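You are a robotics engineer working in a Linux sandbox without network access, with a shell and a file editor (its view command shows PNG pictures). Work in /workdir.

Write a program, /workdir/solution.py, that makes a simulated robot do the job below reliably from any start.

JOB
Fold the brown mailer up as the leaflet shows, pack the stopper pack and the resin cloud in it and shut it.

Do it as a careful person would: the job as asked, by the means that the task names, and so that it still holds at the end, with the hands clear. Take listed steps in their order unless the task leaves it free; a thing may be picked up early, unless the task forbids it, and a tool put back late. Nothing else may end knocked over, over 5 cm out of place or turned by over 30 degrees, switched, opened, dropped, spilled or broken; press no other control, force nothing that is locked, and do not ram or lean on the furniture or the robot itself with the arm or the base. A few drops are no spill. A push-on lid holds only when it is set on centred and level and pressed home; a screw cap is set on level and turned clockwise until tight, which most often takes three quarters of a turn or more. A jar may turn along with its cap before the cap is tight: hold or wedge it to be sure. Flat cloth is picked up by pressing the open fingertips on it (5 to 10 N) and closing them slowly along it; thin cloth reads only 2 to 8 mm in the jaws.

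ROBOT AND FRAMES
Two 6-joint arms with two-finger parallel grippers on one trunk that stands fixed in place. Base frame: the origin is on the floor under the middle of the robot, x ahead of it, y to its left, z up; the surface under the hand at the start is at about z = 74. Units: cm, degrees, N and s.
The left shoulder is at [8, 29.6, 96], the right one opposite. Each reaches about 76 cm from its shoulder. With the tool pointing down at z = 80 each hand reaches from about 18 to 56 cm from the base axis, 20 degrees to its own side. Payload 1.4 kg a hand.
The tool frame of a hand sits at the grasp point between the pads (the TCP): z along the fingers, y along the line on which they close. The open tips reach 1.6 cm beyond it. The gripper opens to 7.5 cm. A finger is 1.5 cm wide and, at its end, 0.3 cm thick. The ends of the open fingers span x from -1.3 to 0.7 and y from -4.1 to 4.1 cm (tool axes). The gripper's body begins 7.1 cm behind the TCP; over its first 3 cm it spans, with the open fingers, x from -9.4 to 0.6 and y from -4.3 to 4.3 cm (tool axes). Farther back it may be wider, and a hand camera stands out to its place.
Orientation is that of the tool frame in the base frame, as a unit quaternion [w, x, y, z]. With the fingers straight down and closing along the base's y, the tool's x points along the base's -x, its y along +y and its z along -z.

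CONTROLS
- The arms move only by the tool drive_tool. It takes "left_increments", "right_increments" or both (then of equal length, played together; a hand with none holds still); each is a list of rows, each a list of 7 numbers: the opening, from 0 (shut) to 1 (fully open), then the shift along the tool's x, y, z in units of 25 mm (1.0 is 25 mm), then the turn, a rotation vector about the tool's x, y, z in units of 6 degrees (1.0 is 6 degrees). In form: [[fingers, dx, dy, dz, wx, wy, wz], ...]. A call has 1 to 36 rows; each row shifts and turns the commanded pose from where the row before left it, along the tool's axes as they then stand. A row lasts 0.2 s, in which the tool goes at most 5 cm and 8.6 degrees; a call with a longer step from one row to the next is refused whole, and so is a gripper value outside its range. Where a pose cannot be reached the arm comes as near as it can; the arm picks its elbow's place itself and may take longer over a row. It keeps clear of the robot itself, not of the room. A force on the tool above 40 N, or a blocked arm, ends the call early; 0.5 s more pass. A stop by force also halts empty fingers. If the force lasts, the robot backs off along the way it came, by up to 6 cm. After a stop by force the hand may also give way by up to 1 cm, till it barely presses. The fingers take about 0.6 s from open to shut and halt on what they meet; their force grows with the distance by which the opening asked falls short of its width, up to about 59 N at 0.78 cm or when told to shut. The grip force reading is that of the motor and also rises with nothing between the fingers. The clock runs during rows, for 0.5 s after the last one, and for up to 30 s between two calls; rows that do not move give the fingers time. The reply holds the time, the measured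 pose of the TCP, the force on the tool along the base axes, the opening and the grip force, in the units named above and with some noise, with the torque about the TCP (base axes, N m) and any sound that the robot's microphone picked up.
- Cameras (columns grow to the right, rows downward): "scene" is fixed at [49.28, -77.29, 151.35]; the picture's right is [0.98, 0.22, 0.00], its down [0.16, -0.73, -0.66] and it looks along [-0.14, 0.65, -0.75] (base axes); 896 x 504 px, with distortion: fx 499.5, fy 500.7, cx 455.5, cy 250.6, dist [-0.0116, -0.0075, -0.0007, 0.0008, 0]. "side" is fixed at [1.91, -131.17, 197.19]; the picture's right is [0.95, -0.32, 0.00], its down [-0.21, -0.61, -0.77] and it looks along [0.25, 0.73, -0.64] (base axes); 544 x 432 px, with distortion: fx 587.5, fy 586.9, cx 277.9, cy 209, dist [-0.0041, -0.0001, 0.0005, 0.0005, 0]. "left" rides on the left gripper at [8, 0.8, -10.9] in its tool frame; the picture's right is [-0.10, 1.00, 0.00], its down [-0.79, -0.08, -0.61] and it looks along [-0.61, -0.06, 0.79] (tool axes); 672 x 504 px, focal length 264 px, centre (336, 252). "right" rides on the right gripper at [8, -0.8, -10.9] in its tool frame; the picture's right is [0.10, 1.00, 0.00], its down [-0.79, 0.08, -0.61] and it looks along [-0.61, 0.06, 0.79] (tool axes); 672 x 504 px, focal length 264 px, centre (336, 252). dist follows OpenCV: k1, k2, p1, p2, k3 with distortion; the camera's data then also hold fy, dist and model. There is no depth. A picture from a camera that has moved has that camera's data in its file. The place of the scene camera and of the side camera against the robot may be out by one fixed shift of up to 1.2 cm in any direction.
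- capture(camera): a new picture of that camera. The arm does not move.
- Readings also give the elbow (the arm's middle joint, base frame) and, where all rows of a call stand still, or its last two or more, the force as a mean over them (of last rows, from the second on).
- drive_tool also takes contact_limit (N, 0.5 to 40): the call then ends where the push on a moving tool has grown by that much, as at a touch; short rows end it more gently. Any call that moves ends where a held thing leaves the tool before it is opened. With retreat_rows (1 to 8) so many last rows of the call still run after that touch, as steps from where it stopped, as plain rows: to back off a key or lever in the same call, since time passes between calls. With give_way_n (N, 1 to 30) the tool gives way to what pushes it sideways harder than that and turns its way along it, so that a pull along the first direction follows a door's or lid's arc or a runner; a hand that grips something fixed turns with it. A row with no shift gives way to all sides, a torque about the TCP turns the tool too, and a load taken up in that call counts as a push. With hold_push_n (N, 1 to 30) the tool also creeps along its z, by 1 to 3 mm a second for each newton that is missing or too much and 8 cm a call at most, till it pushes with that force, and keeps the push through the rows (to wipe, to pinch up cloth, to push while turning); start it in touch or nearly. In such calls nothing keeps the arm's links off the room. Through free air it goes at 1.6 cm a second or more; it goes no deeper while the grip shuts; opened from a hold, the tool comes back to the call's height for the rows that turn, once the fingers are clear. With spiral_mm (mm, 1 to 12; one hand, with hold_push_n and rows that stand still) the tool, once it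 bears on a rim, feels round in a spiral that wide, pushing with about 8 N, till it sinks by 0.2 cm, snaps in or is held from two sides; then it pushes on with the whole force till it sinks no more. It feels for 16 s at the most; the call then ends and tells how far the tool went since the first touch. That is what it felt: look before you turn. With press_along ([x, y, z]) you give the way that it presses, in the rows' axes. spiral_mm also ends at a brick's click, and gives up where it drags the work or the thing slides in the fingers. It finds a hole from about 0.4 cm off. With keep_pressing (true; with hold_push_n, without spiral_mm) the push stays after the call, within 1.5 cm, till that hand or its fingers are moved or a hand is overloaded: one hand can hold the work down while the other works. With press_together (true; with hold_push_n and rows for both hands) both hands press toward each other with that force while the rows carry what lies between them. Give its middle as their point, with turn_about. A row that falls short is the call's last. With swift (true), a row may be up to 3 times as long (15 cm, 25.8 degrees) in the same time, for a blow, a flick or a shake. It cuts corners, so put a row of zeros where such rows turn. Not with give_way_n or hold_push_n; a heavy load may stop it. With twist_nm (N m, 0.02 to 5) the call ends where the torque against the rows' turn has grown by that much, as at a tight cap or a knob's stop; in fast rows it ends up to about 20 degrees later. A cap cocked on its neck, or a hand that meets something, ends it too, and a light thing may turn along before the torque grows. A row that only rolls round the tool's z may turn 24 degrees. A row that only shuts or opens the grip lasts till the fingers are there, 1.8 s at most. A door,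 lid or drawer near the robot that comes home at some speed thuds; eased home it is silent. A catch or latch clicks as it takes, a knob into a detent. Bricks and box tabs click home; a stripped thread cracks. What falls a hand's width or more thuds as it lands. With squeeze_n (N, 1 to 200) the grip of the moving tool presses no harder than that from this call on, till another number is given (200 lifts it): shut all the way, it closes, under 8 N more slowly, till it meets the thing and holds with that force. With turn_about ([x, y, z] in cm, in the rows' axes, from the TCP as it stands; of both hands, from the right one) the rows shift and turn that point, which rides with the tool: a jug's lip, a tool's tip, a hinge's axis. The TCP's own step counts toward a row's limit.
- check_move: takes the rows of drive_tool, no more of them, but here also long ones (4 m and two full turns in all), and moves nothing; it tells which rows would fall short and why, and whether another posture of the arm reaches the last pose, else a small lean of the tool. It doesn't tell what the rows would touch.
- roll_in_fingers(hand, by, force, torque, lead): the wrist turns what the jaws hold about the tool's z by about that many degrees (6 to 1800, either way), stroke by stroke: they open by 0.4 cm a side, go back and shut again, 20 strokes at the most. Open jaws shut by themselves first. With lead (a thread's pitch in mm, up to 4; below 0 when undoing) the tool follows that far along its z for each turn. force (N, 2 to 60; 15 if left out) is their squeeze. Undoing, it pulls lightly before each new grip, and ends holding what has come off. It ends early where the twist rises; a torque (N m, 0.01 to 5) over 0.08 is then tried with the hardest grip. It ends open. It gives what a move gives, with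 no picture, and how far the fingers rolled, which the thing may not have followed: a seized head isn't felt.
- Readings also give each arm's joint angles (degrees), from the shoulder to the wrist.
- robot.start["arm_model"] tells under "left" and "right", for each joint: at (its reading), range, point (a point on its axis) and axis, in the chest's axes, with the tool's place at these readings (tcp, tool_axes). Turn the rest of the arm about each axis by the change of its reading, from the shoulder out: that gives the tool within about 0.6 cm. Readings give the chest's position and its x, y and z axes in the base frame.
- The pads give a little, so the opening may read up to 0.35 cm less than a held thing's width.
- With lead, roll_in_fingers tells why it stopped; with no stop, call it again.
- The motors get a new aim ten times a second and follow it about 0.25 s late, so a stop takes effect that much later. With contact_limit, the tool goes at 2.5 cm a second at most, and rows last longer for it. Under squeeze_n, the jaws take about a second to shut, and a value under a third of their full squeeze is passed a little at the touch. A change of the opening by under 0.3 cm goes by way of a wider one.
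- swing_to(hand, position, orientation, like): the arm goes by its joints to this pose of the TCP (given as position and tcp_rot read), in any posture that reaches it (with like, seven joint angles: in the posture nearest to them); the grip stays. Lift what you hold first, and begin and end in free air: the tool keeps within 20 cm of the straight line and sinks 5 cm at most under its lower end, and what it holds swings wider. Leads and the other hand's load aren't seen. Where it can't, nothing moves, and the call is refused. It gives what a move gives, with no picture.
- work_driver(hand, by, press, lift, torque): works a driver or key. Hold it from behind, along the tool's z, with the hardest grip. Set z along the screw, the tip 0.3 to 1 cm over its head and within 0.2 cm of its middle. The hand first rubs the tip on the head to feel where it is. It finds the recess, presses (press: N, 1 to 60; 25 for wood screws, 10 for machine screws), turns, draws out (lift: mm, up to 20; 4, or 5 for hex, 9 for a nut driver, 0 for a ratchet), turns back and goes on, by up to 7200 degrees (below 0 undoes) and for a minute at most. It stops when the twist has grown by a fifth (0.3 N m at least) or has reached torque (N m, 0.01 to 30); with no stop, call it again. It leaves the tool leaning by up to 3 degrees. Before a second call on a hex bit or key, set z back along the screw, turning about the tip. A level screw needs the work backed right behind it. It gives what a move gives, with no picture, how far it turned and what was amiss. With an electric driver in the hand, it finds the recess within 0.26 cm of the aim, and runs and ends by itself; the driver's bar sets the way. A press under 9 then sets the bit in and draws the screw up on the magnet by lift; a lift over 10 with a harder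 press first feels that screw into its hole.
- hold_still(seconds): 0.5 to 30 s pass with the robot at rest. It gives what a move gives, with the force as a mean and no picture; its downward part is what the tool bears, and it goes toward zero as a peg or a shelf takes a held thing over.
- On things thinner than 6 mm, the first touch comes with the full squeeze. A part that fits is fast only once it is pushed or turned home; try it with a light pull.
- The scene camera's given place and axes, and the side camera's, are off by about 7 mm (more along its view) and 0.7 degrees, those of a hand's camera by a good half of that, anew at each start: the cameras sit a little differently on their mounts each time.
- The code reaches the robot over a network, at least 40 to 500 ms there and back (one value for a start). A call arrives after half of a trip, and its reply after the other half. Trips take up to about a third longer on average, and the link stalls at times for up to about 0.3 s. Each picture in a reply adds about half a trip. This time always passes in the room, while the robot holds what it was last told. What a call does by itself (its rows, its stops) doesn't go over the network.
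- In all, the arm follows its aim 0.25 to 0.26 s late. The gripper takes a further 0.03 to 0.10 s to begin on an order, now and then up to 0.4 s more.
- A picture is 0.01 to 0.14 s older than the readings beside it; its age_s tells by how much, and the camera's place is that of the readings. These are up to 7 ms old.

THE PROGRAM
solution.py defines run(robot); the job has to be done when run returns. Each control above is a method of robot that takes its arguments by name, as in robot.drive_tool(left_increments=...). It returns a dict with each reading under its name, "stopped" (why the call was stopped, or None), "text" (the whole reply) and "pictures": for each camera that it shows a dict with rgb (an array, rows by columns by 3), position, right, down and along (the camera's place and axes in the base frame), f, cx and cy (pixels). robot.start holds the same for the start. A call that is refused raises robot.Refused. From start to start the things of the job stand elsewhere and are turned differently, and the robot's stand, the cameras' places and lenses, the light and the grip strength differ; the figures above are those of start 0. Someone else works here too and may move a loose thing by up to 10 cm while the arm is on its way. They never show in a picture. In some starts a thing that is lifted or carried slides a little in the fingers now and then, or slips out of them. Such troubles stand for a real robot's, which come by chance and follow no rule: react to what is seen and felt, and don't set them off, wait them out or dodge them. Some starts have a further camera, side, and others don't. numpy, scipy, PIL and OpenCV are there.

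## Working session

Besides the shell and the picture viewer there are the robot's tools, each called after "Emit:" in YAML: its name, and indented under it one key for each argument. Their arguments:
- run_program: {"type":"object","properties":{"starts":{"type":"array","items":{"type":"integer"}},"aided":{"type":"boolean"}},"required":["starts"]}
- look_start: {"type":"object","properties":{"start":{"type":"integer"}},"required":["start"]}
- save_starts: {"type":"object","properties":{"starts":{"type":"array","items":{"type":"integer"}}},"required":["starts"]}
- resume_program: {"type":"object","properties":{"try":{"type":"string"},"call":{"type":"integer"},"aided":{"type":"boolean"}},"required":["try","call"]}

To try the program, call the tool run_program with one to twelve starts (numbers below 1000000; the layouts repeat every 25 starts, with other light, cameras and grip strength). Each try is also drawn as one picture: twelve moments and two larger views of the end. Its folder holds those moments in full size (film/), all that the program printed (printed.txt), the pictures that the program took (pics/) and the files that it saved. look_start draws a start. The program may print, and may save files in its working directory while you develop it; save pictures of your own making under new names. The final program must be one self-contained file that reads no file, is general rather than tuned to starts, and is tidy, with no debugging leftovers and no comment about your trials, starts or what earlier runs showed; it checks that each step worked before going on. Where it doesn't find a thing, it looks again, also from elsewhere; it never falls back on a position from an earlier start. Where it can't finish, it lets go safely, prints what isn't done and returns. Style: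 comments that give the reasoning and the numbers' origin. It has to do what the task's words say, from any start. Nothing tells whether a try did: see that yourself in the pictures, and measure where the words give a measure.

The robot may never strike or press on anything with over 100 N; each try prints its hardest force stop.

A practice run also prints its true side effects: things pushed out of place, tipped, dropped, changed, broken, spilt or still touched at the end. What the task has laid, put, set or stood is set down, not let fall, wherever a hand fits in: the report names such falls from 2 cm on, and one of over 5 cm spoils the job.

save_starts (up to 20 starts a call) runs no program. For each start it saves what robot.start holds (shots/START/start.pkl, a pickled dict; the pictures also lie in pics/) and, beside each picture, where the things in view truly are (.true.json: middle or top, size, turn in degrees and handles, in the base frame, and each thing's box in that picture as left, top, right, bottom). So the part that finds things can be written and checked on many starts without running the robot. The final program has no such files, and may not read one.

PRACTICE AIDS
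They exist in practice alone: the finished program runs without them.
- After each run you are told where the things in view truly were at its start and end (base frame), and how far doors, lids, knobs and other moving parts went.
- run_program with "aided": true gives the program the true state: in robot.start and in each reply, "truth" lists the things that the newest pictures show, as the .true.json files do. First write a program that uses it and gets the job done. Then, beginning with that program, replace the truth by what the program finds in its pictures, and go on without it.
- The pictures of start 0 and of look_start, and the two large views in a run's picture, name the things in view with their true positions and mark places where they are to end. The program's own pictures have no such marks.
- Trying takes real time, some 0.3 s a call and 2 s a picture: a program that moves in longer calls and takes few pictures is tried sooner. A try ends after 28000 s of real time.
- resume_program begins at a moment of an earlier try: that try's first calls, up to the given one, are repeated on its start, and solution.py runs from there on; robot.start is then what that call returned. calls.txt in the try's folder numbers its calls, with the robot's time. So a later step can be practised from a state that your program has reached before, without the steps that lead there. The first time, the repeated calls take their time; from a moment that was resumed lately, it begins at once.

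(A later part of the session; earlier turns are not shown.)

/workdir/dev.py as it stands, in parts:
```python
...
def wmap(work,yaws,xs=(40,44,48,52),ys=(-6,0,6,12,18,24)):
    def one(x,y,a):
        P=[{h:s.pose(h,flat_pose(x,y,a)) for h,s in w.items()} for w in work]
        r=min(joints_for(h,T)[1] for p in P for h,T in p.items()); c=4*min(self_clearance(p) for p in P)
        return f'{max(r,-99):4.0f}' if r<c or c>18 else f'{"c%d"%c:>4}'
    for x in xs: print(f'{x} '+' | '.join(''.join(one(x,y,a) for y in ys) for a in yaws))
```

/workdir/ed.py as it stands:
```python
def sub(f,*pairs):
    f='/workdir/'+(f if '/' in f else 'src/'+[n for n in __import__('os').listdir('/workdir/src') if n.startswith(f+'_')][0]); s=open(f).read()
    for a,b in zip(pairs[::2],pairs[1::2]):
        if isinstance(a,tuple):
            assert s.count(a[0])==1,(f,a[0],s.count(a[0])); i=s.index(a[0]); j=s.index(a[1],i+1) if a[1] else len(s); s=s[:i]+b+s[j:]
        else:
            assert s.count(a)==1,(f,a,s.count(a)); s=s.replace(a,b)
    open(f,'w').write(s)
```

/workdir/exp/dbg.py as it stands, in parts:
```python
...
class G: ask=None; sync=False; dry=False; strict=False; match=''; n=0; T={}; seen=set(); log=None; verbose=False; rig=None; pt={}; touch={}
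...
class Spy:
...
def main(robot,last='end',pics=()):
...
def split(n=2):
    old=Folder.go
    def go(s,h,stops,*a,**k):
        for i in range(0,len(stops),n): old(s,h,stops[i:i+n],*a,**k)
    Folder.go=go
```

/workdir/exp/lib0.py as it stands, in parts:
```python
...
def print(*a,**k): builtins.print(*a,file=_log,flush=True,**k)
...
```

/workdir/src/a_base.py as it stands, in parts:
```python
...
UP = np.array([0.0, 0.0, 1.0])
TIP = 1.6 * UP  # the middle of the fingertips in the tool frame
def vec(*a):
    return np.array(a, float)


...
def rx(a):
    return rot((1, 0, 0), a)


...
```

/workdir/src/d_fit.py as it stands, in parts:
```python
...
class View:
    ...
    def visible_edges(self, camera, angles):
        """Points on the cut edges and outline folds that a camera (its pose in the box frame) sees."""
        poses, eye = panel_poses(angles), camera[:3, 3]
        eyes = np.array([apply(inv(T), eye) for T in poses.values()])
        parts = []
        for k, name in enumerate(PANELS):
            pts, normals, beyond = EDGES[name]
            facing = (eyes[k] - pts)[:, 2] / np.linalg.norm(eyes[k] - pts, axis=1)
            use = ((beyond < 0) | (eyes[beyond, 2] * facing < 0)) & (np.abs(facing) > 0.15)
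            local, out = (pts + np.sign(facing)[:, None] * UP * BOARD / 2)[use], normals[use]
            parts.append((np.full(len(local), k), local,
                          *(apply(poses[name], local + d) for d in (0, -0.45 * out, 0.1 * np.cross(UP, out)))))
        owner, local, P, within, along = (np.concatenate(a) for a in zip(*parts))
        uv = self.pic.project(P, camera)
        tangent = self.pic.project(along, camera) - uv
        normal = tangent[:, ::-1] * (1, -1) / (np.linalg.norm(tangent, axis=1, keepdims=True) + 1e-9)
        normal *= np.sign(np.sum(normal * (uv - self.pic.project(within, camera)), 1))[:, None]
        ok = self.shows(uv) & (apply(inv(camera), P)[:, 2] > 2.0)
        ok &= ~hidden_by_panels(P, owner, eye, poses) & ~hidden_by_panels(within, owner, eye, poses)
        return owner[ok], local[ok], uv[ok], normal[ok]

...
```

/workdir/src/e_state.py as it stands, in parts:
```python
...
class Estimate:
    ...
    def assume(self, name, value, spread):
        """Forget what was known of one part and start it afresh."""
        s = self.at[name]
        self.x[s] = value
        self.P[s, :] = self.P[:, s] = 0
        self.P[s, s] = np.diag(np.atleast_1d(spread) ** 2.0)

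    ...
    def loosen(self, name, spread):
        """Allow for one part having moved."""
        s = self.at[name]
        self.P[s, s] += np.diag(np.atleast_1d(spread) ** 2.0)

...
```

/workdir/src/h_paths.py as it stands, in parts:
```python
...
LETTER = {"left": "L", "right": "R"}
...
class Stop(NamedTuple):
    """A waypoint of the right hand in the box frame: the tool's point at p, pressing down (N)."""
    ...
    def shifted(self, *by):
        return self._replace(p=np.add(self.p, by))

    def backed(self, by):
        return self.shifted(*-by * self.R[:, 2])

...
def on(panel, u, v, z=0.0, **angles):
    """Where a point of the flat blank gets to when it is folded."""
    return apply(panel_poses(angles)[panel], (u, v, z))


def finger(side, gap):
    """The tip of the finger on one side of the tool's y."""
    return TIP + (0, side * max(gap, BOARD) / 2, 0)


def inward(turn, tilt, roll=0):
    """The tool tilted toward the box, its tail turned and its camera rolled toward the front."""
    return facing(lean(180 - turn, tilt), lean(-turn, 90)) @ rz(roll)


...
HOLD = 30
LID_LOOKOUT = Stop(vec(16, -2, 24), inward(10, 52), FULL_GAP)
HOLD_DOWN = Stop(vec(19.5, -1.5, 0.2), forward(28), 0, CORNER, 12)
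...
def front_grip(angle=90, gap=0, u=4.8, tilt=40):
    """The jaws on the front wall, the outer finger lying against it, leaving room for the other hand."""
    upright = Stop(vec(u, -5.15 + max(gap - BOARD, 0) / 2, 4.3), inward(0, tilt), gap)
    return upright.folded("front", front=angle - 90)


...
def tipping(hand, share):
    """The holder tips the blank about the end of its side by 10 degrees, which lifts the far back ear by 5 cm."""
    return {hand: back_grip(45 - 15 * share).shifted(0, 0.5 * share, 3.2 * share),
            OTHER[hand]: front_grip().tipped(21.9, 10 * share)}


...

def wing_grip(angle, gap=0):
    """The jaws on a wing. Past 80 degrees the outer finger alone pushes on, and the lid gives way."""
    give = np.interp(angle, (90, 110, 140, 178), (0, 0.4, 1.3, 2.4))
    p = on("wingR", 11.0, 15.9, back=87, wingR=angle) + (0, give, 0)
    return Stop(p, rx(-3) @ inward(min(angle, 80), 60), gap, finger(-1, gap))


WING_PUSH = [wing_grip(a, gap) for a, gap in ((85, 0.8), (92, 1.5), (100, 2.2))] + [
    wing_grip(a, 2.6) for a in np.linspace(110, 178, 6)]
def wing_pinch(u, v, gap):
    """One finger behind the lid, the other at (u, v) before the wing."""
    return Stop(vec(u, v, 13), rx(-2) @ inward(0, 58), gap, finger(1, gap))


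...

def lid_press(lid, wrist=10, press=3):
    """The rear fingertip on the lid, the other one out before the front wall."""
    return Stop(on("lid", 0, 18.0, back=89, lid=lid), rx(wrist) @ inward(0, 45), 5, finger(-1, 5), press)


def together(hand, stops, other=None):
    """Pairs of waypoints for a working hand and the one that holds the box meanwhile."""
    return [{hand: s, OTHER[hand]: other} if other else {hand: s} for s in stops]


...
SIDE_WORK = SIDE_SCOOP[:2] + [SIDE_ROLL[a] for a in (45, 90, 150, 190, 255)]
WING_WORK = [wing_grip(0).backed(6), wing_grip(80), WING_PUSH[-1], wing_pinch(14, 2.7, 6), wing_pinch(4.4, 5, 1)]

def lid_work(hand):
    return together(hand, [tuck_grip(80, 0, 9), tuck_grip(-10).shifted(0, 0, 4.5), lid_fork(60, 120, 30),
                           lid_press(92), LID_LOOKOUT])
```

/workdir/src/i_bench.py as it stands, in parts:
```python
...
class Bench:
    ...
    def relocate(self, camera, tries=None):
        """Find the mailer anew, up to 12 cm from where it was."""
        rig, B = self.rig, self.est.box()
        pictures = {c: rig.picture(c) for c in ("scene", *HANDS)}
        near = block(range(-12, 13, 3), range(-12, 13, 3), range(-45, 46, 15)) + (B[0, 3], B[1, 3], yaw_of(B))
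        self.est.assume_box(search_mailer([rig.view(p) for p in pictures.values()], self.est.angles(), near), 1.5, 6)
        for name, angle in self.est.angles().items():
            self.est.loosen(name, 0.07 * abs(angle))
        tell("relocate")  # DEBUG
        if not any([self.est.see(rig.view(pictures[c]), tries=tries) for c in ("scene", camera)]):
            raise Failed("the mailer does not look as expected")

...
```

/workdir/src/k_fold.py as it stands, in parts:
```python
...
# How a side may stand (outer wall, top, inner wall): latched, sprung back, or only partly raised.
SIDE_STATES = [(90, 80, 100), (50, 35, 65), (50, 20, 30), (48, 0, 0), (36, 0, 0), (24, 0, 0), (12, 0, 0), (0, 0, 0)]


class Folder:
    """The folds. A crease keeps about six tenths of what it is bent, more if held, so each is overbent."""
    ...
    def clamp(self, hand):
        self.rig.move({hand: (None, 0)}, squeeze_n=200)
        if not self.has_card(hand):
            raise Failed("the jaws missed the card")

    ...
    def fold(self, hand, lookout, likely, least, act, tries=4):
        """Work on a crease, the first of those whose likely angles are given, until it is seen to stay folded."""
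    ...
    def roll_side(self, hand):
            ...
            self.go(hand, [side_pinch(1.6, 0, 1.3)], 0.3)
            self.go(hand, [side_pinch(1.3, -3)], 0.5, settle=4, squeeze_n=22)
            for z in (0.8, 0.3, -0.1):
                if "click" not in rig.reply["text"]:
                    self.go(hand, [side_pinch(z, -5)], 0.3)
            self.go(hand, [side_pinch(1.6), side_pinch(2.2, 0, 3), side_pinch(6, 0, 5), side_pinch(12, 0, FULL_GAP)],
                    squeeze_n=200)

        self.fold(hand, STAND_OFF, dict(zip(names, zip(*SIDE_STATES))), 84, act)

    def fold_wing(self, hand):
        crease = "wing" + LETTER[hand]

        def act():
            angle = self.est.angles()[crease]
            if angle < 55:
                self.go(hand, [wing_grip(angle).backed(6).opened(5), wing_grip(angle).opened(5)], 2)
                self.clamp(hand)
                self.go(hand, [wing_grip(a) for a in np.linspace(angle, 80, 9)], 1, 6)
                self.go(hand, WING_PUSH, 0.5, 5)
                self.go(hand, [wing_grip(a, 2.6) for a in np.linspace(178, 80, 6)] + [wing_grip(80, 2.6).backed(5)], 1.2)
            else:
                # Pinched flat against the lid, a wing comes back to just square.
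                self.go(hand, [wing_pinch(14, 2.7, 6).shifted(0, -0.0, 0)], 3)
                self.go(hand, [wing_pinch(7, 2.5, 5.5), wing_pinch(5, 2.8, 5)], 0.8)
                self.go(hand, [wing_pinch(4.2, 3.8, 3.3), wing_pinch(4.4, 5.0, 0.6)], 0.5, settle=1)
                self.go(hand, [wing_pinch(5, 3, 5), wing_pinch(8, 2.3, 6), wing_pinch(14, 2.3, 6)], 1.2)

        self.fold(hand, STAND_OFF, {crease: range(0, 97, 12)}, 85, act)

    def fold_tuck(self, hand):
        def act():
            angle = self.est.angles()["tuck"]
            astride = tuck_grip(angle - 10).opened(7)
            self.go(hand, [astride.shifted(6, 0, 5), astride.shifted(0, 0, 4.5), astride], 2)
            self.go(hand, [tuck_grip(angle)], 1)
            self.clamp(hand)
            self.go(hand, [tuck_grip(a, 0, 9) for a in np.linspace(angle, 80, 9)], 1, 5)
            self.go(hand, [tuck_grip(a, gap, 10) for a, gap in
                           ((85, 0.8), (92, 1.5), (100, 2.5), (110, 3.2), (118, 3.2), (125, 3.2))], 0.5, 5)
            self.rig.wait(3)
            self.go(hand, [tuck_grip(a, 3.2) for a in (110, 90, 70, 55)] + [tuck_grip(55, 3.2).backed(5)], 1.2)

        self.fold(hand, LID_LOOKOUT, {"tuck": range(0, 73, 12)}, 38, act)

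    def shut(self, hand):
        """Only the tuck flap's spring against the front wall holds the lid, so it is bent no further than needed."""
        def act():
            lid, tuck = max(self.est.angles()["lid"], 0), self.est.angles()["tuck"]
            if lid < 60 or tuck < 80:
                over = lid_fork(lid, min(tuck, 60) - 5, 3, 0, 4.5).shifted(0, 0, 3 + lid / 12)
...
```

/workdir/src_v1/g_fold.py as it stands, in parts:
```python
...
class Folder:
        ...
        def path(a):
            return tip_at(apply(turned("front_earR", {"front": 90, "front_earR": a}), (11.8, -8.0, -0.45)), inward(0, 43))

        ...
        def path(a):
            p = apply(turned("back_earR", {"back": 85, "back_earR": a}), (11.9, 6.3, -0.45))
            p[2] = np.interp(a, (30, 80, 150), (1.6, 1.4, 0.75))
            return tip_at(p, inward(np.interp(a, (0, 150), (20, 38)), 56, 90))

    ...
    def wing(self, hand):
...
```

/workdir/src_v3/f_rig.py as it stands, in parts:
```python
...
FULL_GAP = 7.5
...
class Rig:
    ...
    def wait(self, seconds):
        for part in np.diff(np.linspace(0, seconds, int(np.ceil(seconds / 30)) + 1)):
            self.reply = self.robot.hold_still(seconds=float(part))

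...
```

View /workdir/v/a.jpg

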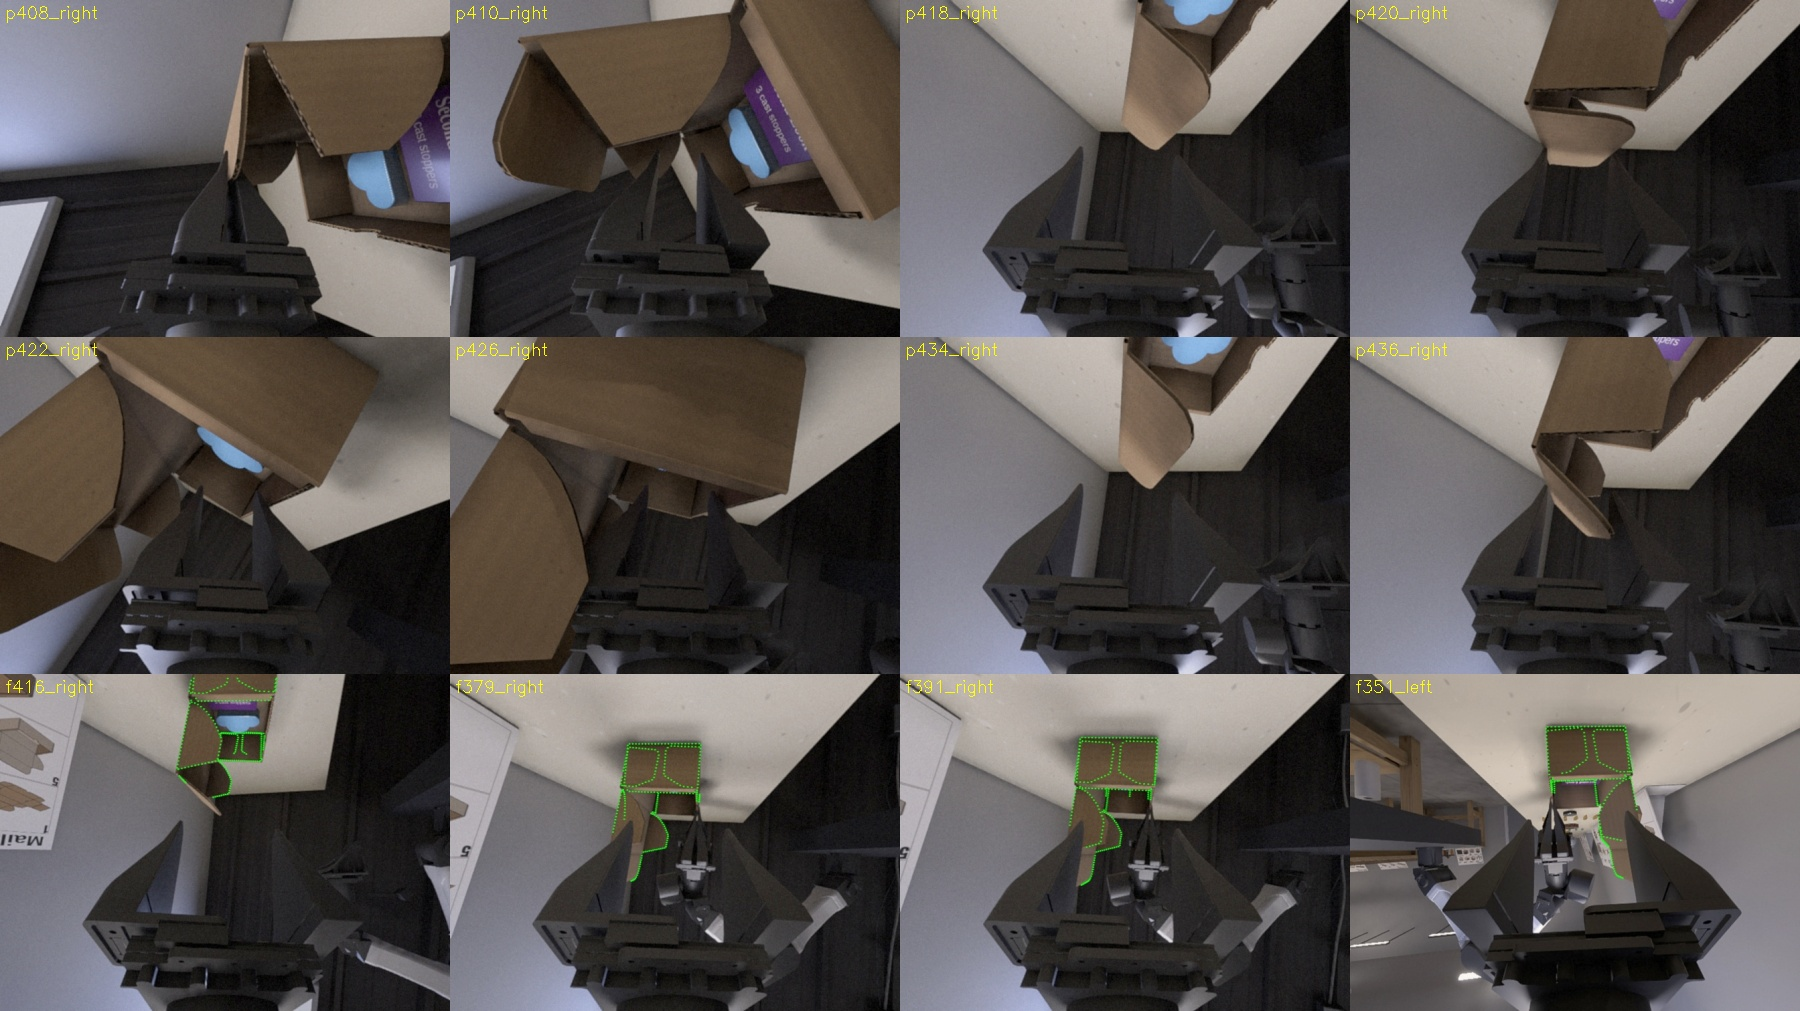

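```bash
cd /workdir && cp -r src src_v4 && python3 - <<'EOF'
from ed import sub
sub('d','''            use = ((beyond < 0) | (eyes[beyond, 2] * facing < 0)) & (np.abs(facing) > 0.15)
''','''            use = ((beyond < 0) | (eyes[beyond, 2] * facing < 0)) & (np.abs(facing) > 0.15)
            use &= not ("ear" in name and angles["outer" + name[-1]] > 80)  # within the doubled wall
''')
sub('i','''        for name, angle in self.est.angles().items():
            self.est.loosen(name, 0.3 + 0.03 * abs(angle))
''','''        for name, angle in self.est.angles().items():
            # A raised wall stays wherever it is left, within some 8 degrees.
            self.est.loosen(name, 0.4 + 0.035 * abs(angle) * (name in ("front", "back", "lid")))
''')
sub('h',('def wing_grip(','def lid_press('),'''def wing_push(angle, back=90):
    """The front fingertip takes a wing round, while the rear one stays behind the lid to pinch it flat."""
    p = on("wingR", 11.0, 17.6, -0.4, back=back, wingR=angle)
    behind = on("lid", 0, 17.6, back=back)[1] + np.interp(angle, (120, 175), (2.8, 0.1))
    gap = max(behind - p[1], 0)
    return Stop(p, rx(-2) @ inward(0, 58), gap, finger(1, gap))


def tuck_grip(angle, back=89, gap=0, press=0):
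    """The jaws on the tuck flap of the upright lid; pressing down keeps the box from tipping."""
    wrist = np.interp(angle, (3, 80, 130), (3, 80, 65))
    return Stop(on("tuck", 0, 24.6, back=back, tuck=angle), rx(wrist) @ inward(0, 42), gap, finger(-1, gap), press)


def lid_fork(lid, tuck, back=90, wider=0, press=4):
    """The jaws astride the lid's front corner, one tip on the tuck flap and the other on the lid."""
    hinge, corner = (on("lid", 0, v, back=back, lid=lid) for v in (11.45, 21.43))
    p = on("tuck", 0, 25.0, back=back, lid=lid, tuck=tuck)
    wrist = rx(np.interp(lid, (28, 60), (0, 30)))
    R, up = wrist @ inward(0, 45), wrist @ UP
    on_lid = corner + (hinge - corner) * np.clip((p - corner) @ up / ((hinge - corner) @ up), 0, 1)
    gap = min((p - on_lid) @ R[:, 1] + wider, FULL_GAP)
    return Stop(p, R, gap, finger(1, gap), press)


''',"LID_LOOKOUT = Stop(vec(16, -2, 24), inward(10, 52), FULL_GAP)","LID_LOOKOUT = Stop(vec(15, -6, 19), inward(25, 66), FULL_GAP)",
"WING_WORK = [wing_grip(0).backed(6), wing_grip(80), WING_PUSH[-1], wing_pinch(14, 2.7, 6), wing_pinch(4.4, 5, 1)]",
"WING_WORK = [wing_push(-30).backed(5), wing_push(90), wing_push(175)]",
"[tuck_grip(80, 0, 9), tuck_grip(-10).shifted(0, 0, 4.5), lid_fork(60, 120, 30),","[tuck_grip(80, press=9), tuck_grip(-10, 84).shifted(0, 0, 4.5), lid_fork(60, 120),")
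sub('k',('    def fold_wing(',None),'''    def fold_wing(self, hand):
        """Pinched flat against the lid, a wing comes back to just square."""
        crease = "wing" + LETTER[hand]

        def act():
            angles = self.est.angles()
            first = angles[crease] - 30
            start = wing_push(first, angles["back"] + angles["lid"] / 2)
            self.go(hand, [start.shifted(8, -3, 3), start.shifted(5, 0, 1), start], 3)
            self.go(hand, [wing_push(a) for a in np.linspace(first, 175, 14)[1:]], 0.7, settle=2)
            self.go(hand, [wing_push(a) for a in np.linspace(175, 65, 6)] + [wing_push(65).shifted(7, 0, 1)], 1.2)

        self.fold(hand, LID_LOOKOUT, {crease: range(0, 97, 13)}, 78, act)

    def fold_tuck(self, hand):
        def act():
            angles = self.est.angles()
            tuck, back = angles["tuck"], angles["back"] + 0.65 * angles["lid"]
            astride = tuck_grip(tuck, back)._replace(gap=6, point=TIP)
            self.go(hand, [astride.shifted(8, 0, 5), astride.shifted(0, 0, 4.5), astride], 2)
            self.clamp(hand)
            self.go(hand, [tuck_grip(a, press=9) for a in np.linspace(tuck, 80, 9)], 1, 5)
            # The wrist turns no further; the upper finger pushes on alone, and the lid gives way a little.
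            self.go(hand, [tuck_grip(80 + 42 * s, 89 - 3 * s, min(5 * s, 3), 6) for s in np.linspace(0.1, 1, 6)], 0.5, 5)
            self.rig.wait(3)
            self.go(hand, [tuck_grip(a, 86, 3) for a in (110, 90, 70, 45)] + [tuck_grip(45, 86, 3).backed(6)], 1.2)

        self.fold(hand, LID_LOOKOUT, {"tuck": range(0, 73, 12)}, 44, act)

    def shut(self, hand):
        """Only the tuck flap's spring against the front wall holds the lid, so it is bent no further than needed."""
        def act():
            back, lid, tuck = (self.est.angles()[name] for name in ("back", "lid", "tuck"))
            if lid < 62 or tuck < 80:
                over = lid_fork(lid, tuck, back, 5, 0).shifted(0, 0, 3.5 + lid / 12)
                self.go(hand, [over.shifted(8, 0, 3), over], 2)
                # The rear finger closes in only once it is below the corner.
                self.go(hand, [lid_fork(lid, *state) for state in (
                    (tuck, back, 5, 0), (85, back, 3, 2), (105, back, 2, 3), (120, back, 1.2), (120, 90))], 0.6, 5)
                # At 120 degrees the flap's end passes 1.4 cm inside the front wall.
                self.go(hand, [lid_fork(a, 120) for a in np.linspace(lid, 70, 8)], 0.7, 5)
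                self.go(hand, [lid_press(75, 22)], 0.7, 5)
            else:
                self.go(hand, [lid_press(lid, press=0).shifted(0, 0, z) for z in (6, 1)], 2)
            self.go(hand, [lid_press(88), lid_press(92, press=7)], 0.7, 5)
            self.rig.wait(HOLD)
            self.go(hand, [lid_press(90, press=0).shifted(0, 0, z) for z in (1, 11)], 1)

        self.fold(hand, LID_LOOKOUT, dict(zip(("lid", "tuck"), zip(*LID_STATES))), 87, act)
''','''(12, 0, 0), (0, 0, 0)]
''','''(12, 0, 0), (0, 0, 0)]
# How the lid and its tuck flap may stand: shut, ajar with the flap inside, or sprung open.
LID_STATES = [(90, 95), (80, 102), (70, 106)] + [(lid, 62) for lid in range(0, 71, 10)]
''','''zip(*SIDE_STATES))), 84, act)
''','''zip(*SIDE_STATES))), 84, act)
        for name, angle in zip(names, SIDE_STATES[0]):
            self.est.assume(name, angle, 0.5)
''')
EOF
cat > exp/t1.py <<'EOF'
import sys; sys.path.insert(0,'/workdir')
from dev import *
for nm,w in (('wing',together('right',WING_WORK,front_grip())),('look',together('right',[LID_LOOKOUT],front_grip())),('lid',lid_work('right'))):
    print(nm); wmap(w,(-110,-100,-90,-80),(40,44,48,52),(-6,0,6,12,18))
EOF
python3 exp/t1.py
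```

```text
wing
40   31  35  23  11  -2 |   30  32  35  25  11 |   16  30  31  34  25 |   -7   6  19  21  15
44   32  32  21  10  -1 |   30  32  35  24  11 |    9  24  31  33  25 |  -23 -14  -4  -2  -8
48   32  29  19   9  -1 |   28  31  34  23  12 |   -7  10  14  14   7 |  -33 -28 -25 -26 -31
52   19  27  18   9  -1 |   16  26  30  22   9 |  -21 -14 -10 -10 -15 |  -56 -51 -49 -50 -54
look
40   c1  c1  c1  c1  -2 |  c16  15 c16 c16  11 |   25  26  25  29  25 |   22  26  34  36  38
44   14  15 c15  10  -1 |   24  22  24  24  11 |   26  34  33  36  25 |   22  26  33  40  41
48   21  21  19   9  -1 |   32  29  31  23  12 |   27  34  41  38  26 |   22  26  32  39  41
52   19  27  18   9  -1 |   37  38  32  22  12 |   27  34  42  37  26 |   23  26  31  37  41
lid
40   c1  c1  c1  c1  -2 |    6 c11 c12   7 -13 |    5  12   9  -7 -27 |    6   7  -5 -22 -41
44   13  15 c15   2 -18 |   11  17   5 -11 -30 |   11   2 -10 -25 -44 |   -6 -13 -25 -40 -58
48   17  11  -1 -16 -35 |    5  -3 -14 -29 -47 |  -10 -18 -29 -44 -61 |  -25 -33 -44 -59 -76
52   -1  -9 -20 -35 -52 |  -16 -23 -34 -48 -65 |  -31 -38 -49 -63 -80 |  -47 -54 -65 -78 -95
```

```bash
cd /workdir && python3 - <<'EOF'
from ed import sub
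sub('h',"tuck_grip(-10, 84).shifted","tuck_grip(0, 85).shifted")
EOF
cat > exp/e1.py <<'EOF'
def run(robot):
    G.sync=True; split(4); main(robot,pics=('wings','lid'))
EOF
./mk exp/e1.py runs/068_start2/ck_pack.pkl
```

```text
(no output)
```

Emit:
resume_program:
  try: "068_start2"
  call: 317
  aided: true

```text
start 2: the program ran to its end; ended at 801 s after 83 calls; force stops 0; side effects: mailer front is still touched; picture: runs/069_start2/film.png
truly, at the start (base frame, cm): brown mailer middle [47.2, -2.8, 74.2], turned -55.0 degrees; stopper pack middle [42.5, -36.8, 75.0], turned 175.0 degrees; brown mailer inside top [47.5, -2.6, 74.3], turned -55.0 degrees; resin cloud middle [41.0, 30.4, 74.9], turned -33.0 degrees; brown mailer left inner wall middle [36.3, 12.6, 74.2], turned to -0.0 degrees (shut 90.0, open 0.0); brown mailer left wall top middle [38.3, 9.8, 74.2], turned to -0.0 degrees (shut 90.0, open 0.0); brown mailer left outer wall middle [40.3, 7.0, 74.2], turned to 0.0 degrees (shut 90.0, open 0.0); brown mailer left front ear middle [34.4, 1.3, 74.2], turned to -0.0 degrees (shut 90.0, open 0.0); brown mailer left back ear middle [47.7, 10.7, 74.2], turned to -0.0 degrees (shut 90.0, open 0.0); brown mailer front wall middle [40.5, -7.6, 74.2], turned to -0.0 degrees (shut 90.0, open 0.0); brown mailer left lid wing middle [54.9, 14.8, 74.2], turned to -0.0 degrees (shut 90.0, open 0.0); brown mailer back wall middle [54.0, 2.0, 74.2], turned to -0.0 degrees (shut 90.0, open 0.0); brown mailer right front ear middle [46.7, -16.3, 74.2], turned to -0.0 degrees (shut 90.0, open 0.0); brown mailer lid middle [60.7, 6.7, 74.2], turned to -0.0 degrees (shut 90.0, open 0.0); brown mailer right outer wall middle [54.1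, -12.6, 74.2], turned to 0.0 degrees (shut 90.0, open 0.0); brown mailer right wall top middle [56.1, -15.5, 74.2], turned to -0.0 degrees (shut 90.0, open 0.0)
truly, at the end (base frame, cm): brown mailer middle [49.5, -0.1, 74.1], turned -81.0 degrees; stopper pack middle [50.9, -3.1, 75.3], turned -173.0 degrees; brown mailer inside top [49.9, 0.0, 74.3], turned -81.0 degrees; brown mailer right front ear middle [48.1, -8.9, 77.1], turned to 89.5 degrees (shut 90.0, open 0.0); brown mailer right wall top middle [50.9, -8.5, 80.5], turned to 79.1 degrees (shut 90.0, open 0.0); brown mailer right inner wall middle [50.9, -8.1, 77.5], turned to 100.2 degrees (shut 90.0, open 0.0); brown mailer right outer wall middle [51.0, -8.8, 77.3], turned to 89.7 degrees (shut 90.0, open 0.0); brown mailer front wall middle [44.5, -0.9, 77.3], turned to 90.7 degrees (shut 90.0, open 0.0); brown mailer right back ear middle [53.7, -8.0, 77.1], turned to 89.5 degrees (shut 90.0, open 0.0); brown mailer right lid wing middle [55.5, -9.2, 85.4], turned to 0.1 degrees (shut 90.0, open 0.0); brown mailer back wall middle [54.5, 0.8, 77.3], turned to 91.2 degrees (shut 90.0, open 0.0); brown mailer lid middle [53.8, 0.7, 85.4], turned to 6.3 degrees (shut 90.0, open 0.0); brown mailer left lid wing middle [52.2, 10.5, 85.4], turned to 0.4 degrees (shut 90.0, open 0.0); brown mailer left inner wall middle [48.2, 8.0, 77.5], turned to 101.5 degrees (shut 90.0, open 0.0); brown mailer left wall top middle [48.1, 8.3, 80.5], turned to 77.6 degrees (shut 90.0, open 0.0); brown mailer left outer wall middle [48.1, 8.7, 77.3], turned to 89.7 degrees (shut 90.0, open 0.0)
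truly, parts that move: brown mailer left inner wall turns from 90 (shut) to 0 (open) degrees: -0 at the start, -0 to 101.6 on the way, 101.5 at the end; brown mailer left wall top turns from 90 (shut) to 0 (open) degrees: -0 at the start, -0 to 77.6 on the way, 77.6 at the end; brown mailer left outer wall turns from 90 (shut) to 0 (open) degrees: 0 at the start, 0 to 89.7 on the way, 89.7 at the end; brown mailer left front ear turns from 90 (shut) to 0 (open) degrees: -0 at the start, -0 to 89.5 on the way, 89.5 at the end; brown mailer left back ear turns from 90 (shut) to 0 (open) degrees: -0 at the start, -0 to 89.5 on the way, 89.5 at the end; brown mailer front wall turns from 90 (shut) to 0 (open) degrees: -0 at the start, -0 to 91.2 on the way, 90.7 at the end; brown mailer left lid wing turns from 90 (shut) to 0 (open) degrees: -0 at the start, -0 to 7.4 on the way, 0.4 at the end; brown mailer back wall turns from 90 (shut) to 0 (open) degrees: -0 at the start, -0 to 91.2 on the way, 91.2 at the end
```

```bash
cd /workdir; ./brief 69; ./lw 69 | head -110
```

```text
2: -2(0) -3(0) -2(0) FAILED wings the crease 'wingL' does not stay folded

#### 069_start2
318 r [10 -5.2 8.1] [0.3 -0.1 0 ] F [2 -5 1] g 4.0 x=50.8 y=-0.5 z=74.1 yaw=-90 tilt=0 back=90 backER=90 front=89 frontEL=90 frontER=90 innerR=100 outerR=90 topL=78 topR=79
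320 50.5 0.2 -88 err -0.7 -0.3 2 m 153/173
321 r [4.8 -5.2 4.7] [0.2 -0.2 0.1] F [2 -3 2] g 3.5 innerL=102 outerL=90
324 r [4.8 -5.2 4.3] [0.4 -0.1 0.3] F [2 -6 8] g 0.2
326 r [4.8 -5.2 4.3] [0.3 -0.1 0.3] F [2 -7 8] g 0.2
spot [51 0 -88] -> [50 0 -80] 18 1
329 l [17 -3 13] [0.1 0.1 0.3] F [1 -3 0] g 7.5 x=49.8 yaw=-82 front=91
331 49.4 0.2 -81 err -0.6 -0.3 1 m 160/188
== fold wingL 0
332 l [10.3 7.3 12.6] [0.1 0 0.4] F [0 2 1] g 0.8 backEL=90
334 l [10.8 3.8 12.6] [0 0.5 0.2] F [1 8 0] g 4.3 lid=4 wingL=7
336 l [7.9 1.8 12.6] [0.3 1.4 0.1] F [1 7 0] g 6.3 yaw=-80 lid=13
338 l [4.8 3.5 12.6] [0.1 0.7 0.5] F [3 -5 1] g 2.7 lid=10 wingL=4
340 l [4.5 4.3 12.6] [0 0.5 0.5] F [3 -2 0] g 1.1 lid=7
342 l [7.1 1.9 12.6] [-0.4 1.1 0.4] F [-3 8 -1] g 6.2 lid=16
344 l [16.6 2.4 13.6] [-0.1 0.2 0.2] F [-1 -6 -1] g 5.7 lid=5
346 l [15 -6 19] [0 0 0.1] F [0 4 -1] g 7.3
348 49.4 0.1 -80 err -0.4 -0.1 1 wingL:-2~1(0) m 168/193
== fold wingL 1
349 l [10.2 6.5 12.7] [-0.2 0.1 0.7] F [1 -3 1] g 0.8
351 l [10.8 3.9 12.6] [-0.2 0.4 0.2] F [0 8 0] g 4.2
353 l [7.9 1.8 12.6] [0.2 1.3 0.2] F [3 -3 0] g 6.3 lid=16
355 l [4.8 3.5 12.6] [0.1 0.5 0.4] F [4 -3 2] g 2.7 lid=13
357 l [4.5 4.3 12.6] [0 0.6 0.5] F [2 -4 -1] g 1.1 lid=8
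359 l [7.1 1.9 12.6] [-0.4 1.1 0.5] F [-3 6 0] g 6.2 lid=18
361 l [16.6 2.4 13.6] [-0.1 0.2 0.2] F [0 -5 -1] g 5.7 lid=6
363 l [15 -6 19] [-0.1 0 0.2] F [-1 4 1] g 7.5
365 49.5 0.1 -80 err -0.3 -0.0 1 wingL:-3~1(0) m 175/199
== fold wingL 2
366 l [10.3 6.3 12.7] [-0.2 0.1 0.4] F [2 -2 2] g 0.9
368 l [10.8 3.8 12.6] [-0.1 0.3 0.2] F [-1 6 1] g 4.3 lid=8
370 l [7.9 1.8 12.6] [0.1 1.2 0.3] F [2 3 2] g 6.3 lid=16
372 l [4.8 3.5 12.6] [0 0.5 0.5] F [4 -4 0] g 2.7 lid=12
374 l [4.5 4.3 12.6] [-0.1 0.4 0.5] F [3 -4 0] g 1.1 lid=9
376 l [7.1 1.9 12.6] [-0.5 1 0.5] F [-3 3 1] g 6.2 lid=18
378 l [16.6 2.4 13.6] [-0.2 0.2 0.1] F [-1 -2 -1] g 5.7 lid=6
380 l [15 -6 19] [-0.1 0 0.2] F [1 4 0] g 7.4
382 49.5 0.2 -79 err -0.3 0.0 2 wingL:-2~1(0) m 175/198
== fold wingL 3
383 l [10.2 6.4 12.7] [-0.4 0.1 0.6] F [2 -7 1] g 0.6
385 l [10.8 3.9 12.6] [-0.1 0.3 0.2] F [0 7 0] g 4.2
387 l [7.9 1.8 12.6] [0.1 1.2 0.3] F [3 -1 1] g 6.2 lid=16
389 l [4.8 3.5 12.6] [0 0.5 0.6] F [3 -3 2] g 2.8 lid=12
391 l [4.5 4.3 12.6] [-0.1 0.5 0.6] F [3 -4 0] g 1.1 lid=8
393 l [7.1 1.9 12.6] [-0.5 1 0.5] F [-2 1 0] g 6.2 lid=18
395 l [16.6 2.4 13.6] [-0.2 0.1 0.2] F [-1 1 -2] g 5.7 lid=6
397 l [15 -6 19] [-0.1 0.1 0.2] F [-1 5 0] g 7.4
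399 49.5 0.3 -79 err -0.4 0.0 1 wingL:-2~1(0) m 171/200
FAILED wings the crease 'wingL' does not stay folded
```

```bash
cd /workdir && python3 - <<'EOF'
from ed import sub
sub('h',('def wing_push(','def tuck_grip('),'''def wing_push(angle, back=90):
    """The front fingertip takes a wing round, while the rear one stays behind the lid to pinch it flat.

    It begins low and with its very tip, or else the lid would fold instead."""
    p = on("wingR", 10.9, np.interp(angle, (70, 130), (14.5, 17.2)), -0.4, back=back, wingR=angle)
    behind = on("lid", 0, 17.2, back=back)[1] + np.interp(angle, (120, 175), (2.8, 0.1))
    gap = max(behind - p[1], 0)
    return Stop(p, rx(-2) @ inward(np.interp(angle, (10, 45), (-15, 0)), 58), gap, finger(1, gap))


''')
EOF
./mk exp/e1.py runs/068_start2/ck_pack.pkl
```

```text
(no output)
```

Emit:
resume_program:
  try: "068_start2"
  call: 317
  aided: true

```text
start 2: the program ran to its end; ended at 801 s after 83 calls; force stops 0; side effects: mailer front is still touched; picture: runs/070_start2/film.png
truly, at the start (base frame, cm): brown mailer middle [47.2, -2.8, 74.2], turned -55.0 degrees; stopper pack middle [42.5, -36.8, 75.0], turned 175.0 degrees; brown mailer inside top [47.5, -2.6, 74.3], turned -55.0 degrees; resin cloud middle [41.0, 30.4, 74.9], turned -33.0 degrees; brown mailer left inner wall middle [36.3, 12.6, 74.2], turned to -0.0 degrees (shut 90.0, open 0.0); brown mailer left wall top middle [38.3, 9.8, 74.2], turned to -0.0 degrees (shut 90.0, open 0.0); brown mailer left outer wall middle [40.3, 7.0, 74.2], turned to 0.0 degrees (shut 90.0, open 0.0); brown mailer left front ear middle [34.4, 1.3, 74.2], turned to -0.0 degrees (shut 90.0, open 0.0); brown mailer left back ear middle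 [47.7, 10.7, 74.2], turned to -0.0 degrees (shut 90.0, open 0.0); brown mailer front wall middle [40.5, -7.6, 74.2], turned to -0.0 degrees (shut 90.0, open 0.0); brown mailer left lid wing middle [54.9, 14.8, 74.2], turned to -0.0 degrees (shut 90.0, open 0.0); brown mailer back wall middle [54.0, 2.0, 74.2], turned to -0.0 degrees (shut 90.0, open 0.0); brown mailer right front ear middle [46.7, -16.3, 74.2], turned to -0.0 degrees (shut 90.0, open 0.0); brown mailer lid middle [60.7, 6.7, 74.2], turned to -0.0 degrees (shut 90.0, open 0.0); brown mailer right outer wall middle [54.1, -12.6, 74.2], turned to 0.0 degrees (shut 90.0, open 0.0); brown mailer right wall top middle [56.1, -15.5, 74.2], turned to -0.0 degrees (shut 90.0, open 0.0)
truly, at the end (base frame, cm): brown mailer middle [49.2, -0.3, 74.1], turned -76.0 degrees; stopper pack middle [50.8, -3.2, 75.3], turned -168.0 degrees; brown mailer inside top [49.6, -0.2, 74.3], turned -76.0 degrees; resin cloud middle [48.9, 2.9, 75.2], turned 13.0 degrees; brown mailer right wall top middle [51.3, -8.5, 80.5], turned to 79.1 degrees (shut 90.0, open 0.0); brown mailer right inner wall middle [51.2, -8.2, 77.5], turned to 100.1 degrees (shut 90.0, open 0.0); brown mailer right outer wall middle [51.4, -8.8, 77.3], turned to 89.7 degrees (shut 90.0, open 0.0); brown mailer front wall middle [44.2, -1.6, 77.3], turned to 91.2 degrees (shut 90.0, open 0.0); brown mailer right lid wing middle [55.8, -8.9, 85.4], turned to 0.1 degrees (shut 90.0, open 0.0); brown mailer back wall middle [54.1, 1.0, 77.3], turned to 91.2 degrees (shut 90.0, open 0.0); brown mailer lid middle [53.3, 0.8, 85.4], turned to 7.1 degrees (shut 90.0, open 0.0); brown mailer left lid wing middle [50.6, 10.4, 85.3], turned to 7.0 degrees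 (shut 90.0, open 0.0); brown mailer left inner wall middle [47.1, 7.6, 77.5], turned to 100.2 degrees (shut 90.0, open 0.0); brown mailer left wall top middle [47.0, 8.0, 80.5], turned to 79.0 degrees (shut 90.0, open 0.0); brown mailer left outer wall middle [47.0, 8.3, 77.3], turned to 89.7 degrees (shut 90.0, open 0.0); brown mailer tuck flap middle [52.2, 0.5, 93.1], turned to 0.0 degrees (shut 90.0, open 0.0)
truly, parts that move: brown mailer left inner wall turns from 90 (shut) to 0 (open) degrees: -0 at the start, -0 to 101.6 on the way, 100.2 at the end; brown mailer left wall top turns from 90 (shut) to 0 (open) degrees: -0 at the start, -0 to 79 on the way, 79 at the end; brown mailer left outer wall turns from 90 (shut) to 0 (open) degrees: 0 at the start, 0 to 89.7 on the way, 89.7 at the end; brown mailer left front ear turns from 90 (shut) to 0 (open) degrees: -0 at the start, -0 to 89.5 on the way, 89.5 at the end; brown mailer left back ear turns from 90 (shut) to 0 (open) degrees: -0 at the start, -0 to 89.5 on the way, 89.5 at the end; brown mailer front wall turns from 90 (shut) to 0 (open) degrees: -0 at the start, -0 to 91.2 on the way, 91.2 at the end; brown mailer left lid wing turns from 90 (shut) to 0 (open) degrees: -0 at the start, -0 to 16.7 on the way, 7 at the end; brown mailer back wall turns from 90 (shut) to 0 (open) degrees: -0 at the start, -0 to 91.2 on the way, 91.2 at the end
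```

```bash
cd /workdir; ./brief 70; ./lw 70 | head -110
```

```text
2: -2(1) 2(5) 4(6) 5(7) FAILED wings the crease 'wingL' does not stay folded

#### 070_start2
318 r [10 -5.2 8.1] [0.3 -0.1 0 ] F [2 -5 1] g 4.0 x=50.8 y=-0.5 z=74.1 yaw=-90 tilt=0 back=90 front=89 frontEL=90 innerL=102 innerR=100 outerL=90 outerR=90 topL=78 topR=79
320 50.5 0.2 -88 err -0.7 -0.3 2 m 154/173
321 r [4.8 -5.2 4.7] [0.2 -0.2 0 ] F [-1 6 -1] g 3.5 backEL=90
324 r [4.8 -5.2 4.3] [0.4 -0.1 0.3] F [3 -7 8] g 0.2
326 r [4.8 -5.2 4.3] [0.3 -0.1 0.3] F [2 -5 7] g 0.2
spot [51 0 -88] -> [50 0 -75] 18 -37
329 l [17 -3 13] [0.1 0.2 0.2] F [1 -3 0] g 7.5 x=49.7 yaw=-77 backER=90 front=91 frontER=90
331 49.4 0.2 -76 err -0.7 -0.2 1 m 162/189
== fold wingL 0
332 l [10.2 7.2 9.5] [0.2 0.2 0.3] F [1 3 1] g 1.0
334 l [10.7 3.9 9.5] [0.1 0.6 0.1] F [1 7 -1] g 4.3 lid=3 wingL=8
336 l [7.9 1.9 10.7] [0.5 1.7 -0.2] F [3 3 -3] g 6.2 yaw=-75 lid=9 wingL=13
338 l [4.9 3.5 12.2] [0.1 0.7 0.4] F [4 -2 1] g 2.6 wingL=7
340 l [4.6 4.3 12.2] [0 0.6 0.4] F [3 -3 0] g 1.1 lid=7 wingL=4
342 l [7.2 1.9 11.3] [-0.5 1.1 0.8] F [-3 5 2] g 6.1 lid=17
344 l [16.6 2.5 10.5] [0 0.2 0 ] F [-1 -1 -3] g 5.6 lid=5
346 l [15 -6 19] [0 -0.1 0 ] F [0 4 0] g 7.5
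348 49.3 -0.0 -75 err -0.4 0.0 1 wingL:-2~1(1) m 172/194
== fold wingL 1
349 l [10.1 6.6 9.6] [-0.2 0.2 0.3] F [1 -6 1] g 0.6
351 l [10.7 3.9 9.5] [-0.1 0.6 0.1] F [-1 6 0] g 4.1 wingL=7
353 l [7.9 1.9 10.6] [0.7 1.7 -0.4] F [2 9 -2] g 6.1 lid=12 wingL=16
355 l [4.9 3.5 12.2] [0.1 0.8 0.4] F [5 -4 0] g 2.7 wingL=9
357 l [4.6 4.3 12.2] [0.1 0.5 0.3] F [4 -3 1] g 1.1 lid=9
359 l [7.2 1.9 11.3] [-0.6 1.2 0.9] F [-2 2 3] g 6.2 lid=18 wingL=7
361 l [16.6 2.5 10.5] [0 0.1 0.1] F [0 -2 -2] g 5.6 x=49.2 lid=6 wingL=5
363 l [15 -6 19] [0.1 -0.1 0.2] F [-1 4 0] g 7.3
365 49.2 0.0 -74 err -0.3 -0.0 2 wingL:2~1(5) m 177/200
== fold wingL 2
366 l [10.3 6.4 9.6] [-0.1 0.1 0.3] F [2 -8 0] g 0.8
368 l [10.6 3.8 9.5] [0 0.5 0 ] F [0 6 0] g 4.3 wingL=11
370 l [7.9 1.9 10.7] [0.4 1.8 -0.3] F [2 5 -2] g 6.2 lid=14 wingL=13
372 l [4.9 3.5 12.2] [0.2 0.7 0.3] F [4 -3 1] g 2.7 lid=12 wingL=9
374 l [4.6 4.3 12.2] [0 0.5 0.3] F [4 -3 1] g 1.1 lid=9
376 l [7.2 1.9 11.3] [-0.6 1.3 0.9] F [-2 3 2] g 6.2 lid=18 wingL=7
378 l [16.6 2.5 10.5] [-0.1 0.3 0 ] F [-2 6 -2] g 5.6 lid=6
380 l [15 -6 19] [-0.1 0.1 0 ] F [-1 4 0] g 7.4
382 49.1 0.0 -74 err -0.3 0.0 2 wingL:4~1(6) m 178/201
== fold wingL 3
383 l [10.3 6.3 9.6] [-0.1 0.1 0.4] F [3 -9 0] g 0.8
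385 l [10.6 3.7 9.5] [0 0.4 0.1] F [0 7 -1] g 4.4 wingL=12
387 l [7.8 1.9 10.7] [0.6 1.7 -0.3] F [4 2 -1] g 6.1 lid=13 wingL=17
389 l [4.9 3.5 12.2] [0 0.7 0.4] F [3 -2 2] g 2.6 wingL=9
391 l [4.6 4.3 12.2] [-0.2 0.5 0.4] F [1 -2 1] g 1.0 lid=9
393 l [7.2 1.9 11.3] [-0.7 1.3 0.8] F [-3 5 2] g 6.2 innerL=100 lid=19
395 l [16.6 2.5 10.5] [-0.3 0.3 0.1] F [-2 4 -1] g 5.6 lid=7 wingL=7
397 l [15 -6 19] [-0.2 0.1 0.1] F [0 3 1] g 7.4
399 49.1 0.0 -74 err -0.3 -0.0 2 wingL:5~1(7) m 172/196
FAILED wings the crease 'wingL' does not stay folded
```

```bash
cd /workdir && python3 - <<'EOF'
from ed import sub
sub('h',('def wing_push(','def tuck_grip('),'''def wing_grip(angle, back=88):
    """The jaws on a wing, which they twist, since a push would fold the lid. Past 60 degrees one finger pushes on."""
    gap = np.interp(angle, (60, 85), (0, 2.6))
    p = on("wingR", 11.0, 15.9, back=back, wingR=angle)
    return Stop(p, rx(-3) @ inward(min(angle, 60), 60), gap, finger(-1, gap))


def wing_pinch(u, v, gap):
    """One finger behind the lid, the other at (u, v) before the wing."""
    return Stop(vec(u, v, 13), rx(-2) @ inward(0, 58), gap, finger(1, gap))


''',"WING_WORK = [wing_push(-30).backed(5), wing_push(90), wing_push(175)]","WING_WORK = [wing_grip(0).backed(6), wing_grip(60), wing_grip(130), wing_pinch(14, 2.7, 6), wing_pinch(4.4, 5, 1)]")
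sub('k',('''            angles = self.est.angles()
            first =''','        self.fold(hand, LID_LOOKOUT, {crease'),'''            angle, back = self.est.angles()[crease], self.est.angles()["back"]
            if angle < 40:
                astride = wing_grip(angle, back)._replace(gap=4.5, point=TIP)
                self.go(hand, [astride.backed(6), astride], 2)
                self.clamp(hand)
                self.go(hand, [wing_grip(a) for a in np.linspace(angle, 135, 15)], 0.7, 6)
                self.go(hand, [wing_grip(a) for a in (110, 85)] + [wing_grip(85).backed(5)], 1.2)
            self.go(hand, [wing_pinch(15, 0, 4), wing_pinch(15, 3.2, 6)], 3)
            self.go(hand, [wing_pinch(10, 3.2, 6), wing_pinch(7, 2.5, 6), wing_pinch(5, 2.8, 5)], 0.9)
            self.go(hand, [wing_pinch(4.2, 3.8, 3.3), wing_pinch(4.4, 5.0, 0.6)], 0.5, settle=1)
            self.go(hand, [wing_pinch(5, 3, 5), wing_pinch(8, 2.3, 6), wing_pinch(14, 2.3, 6)], 1.2)

''')
EOF
python3 exp/t1.py | head -5; ./mk exp/e1.py runs/068_start2/ck_pack.pkl
```

```text
wing
40   19  28  23  11  -2 |   22  28  32  25  11 |   12  28  29  31  25 |   -8   6  20  28  20
44   27  32  21  10  -1 |   28  29  32  24  11 |    8  25  29  31  24 |  -27  -9   7  10  -1
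48   29  29  19   9  -1 |   28  29  31  23  12 |   -2  16  27  17   3 |  -26 -19 -15 -14 -23
52   19  27  18   9  -1 |   23  29  30  20   5 |  -15  -4   3  -5 -18 |  -50 -43 -39 -38 -45
```

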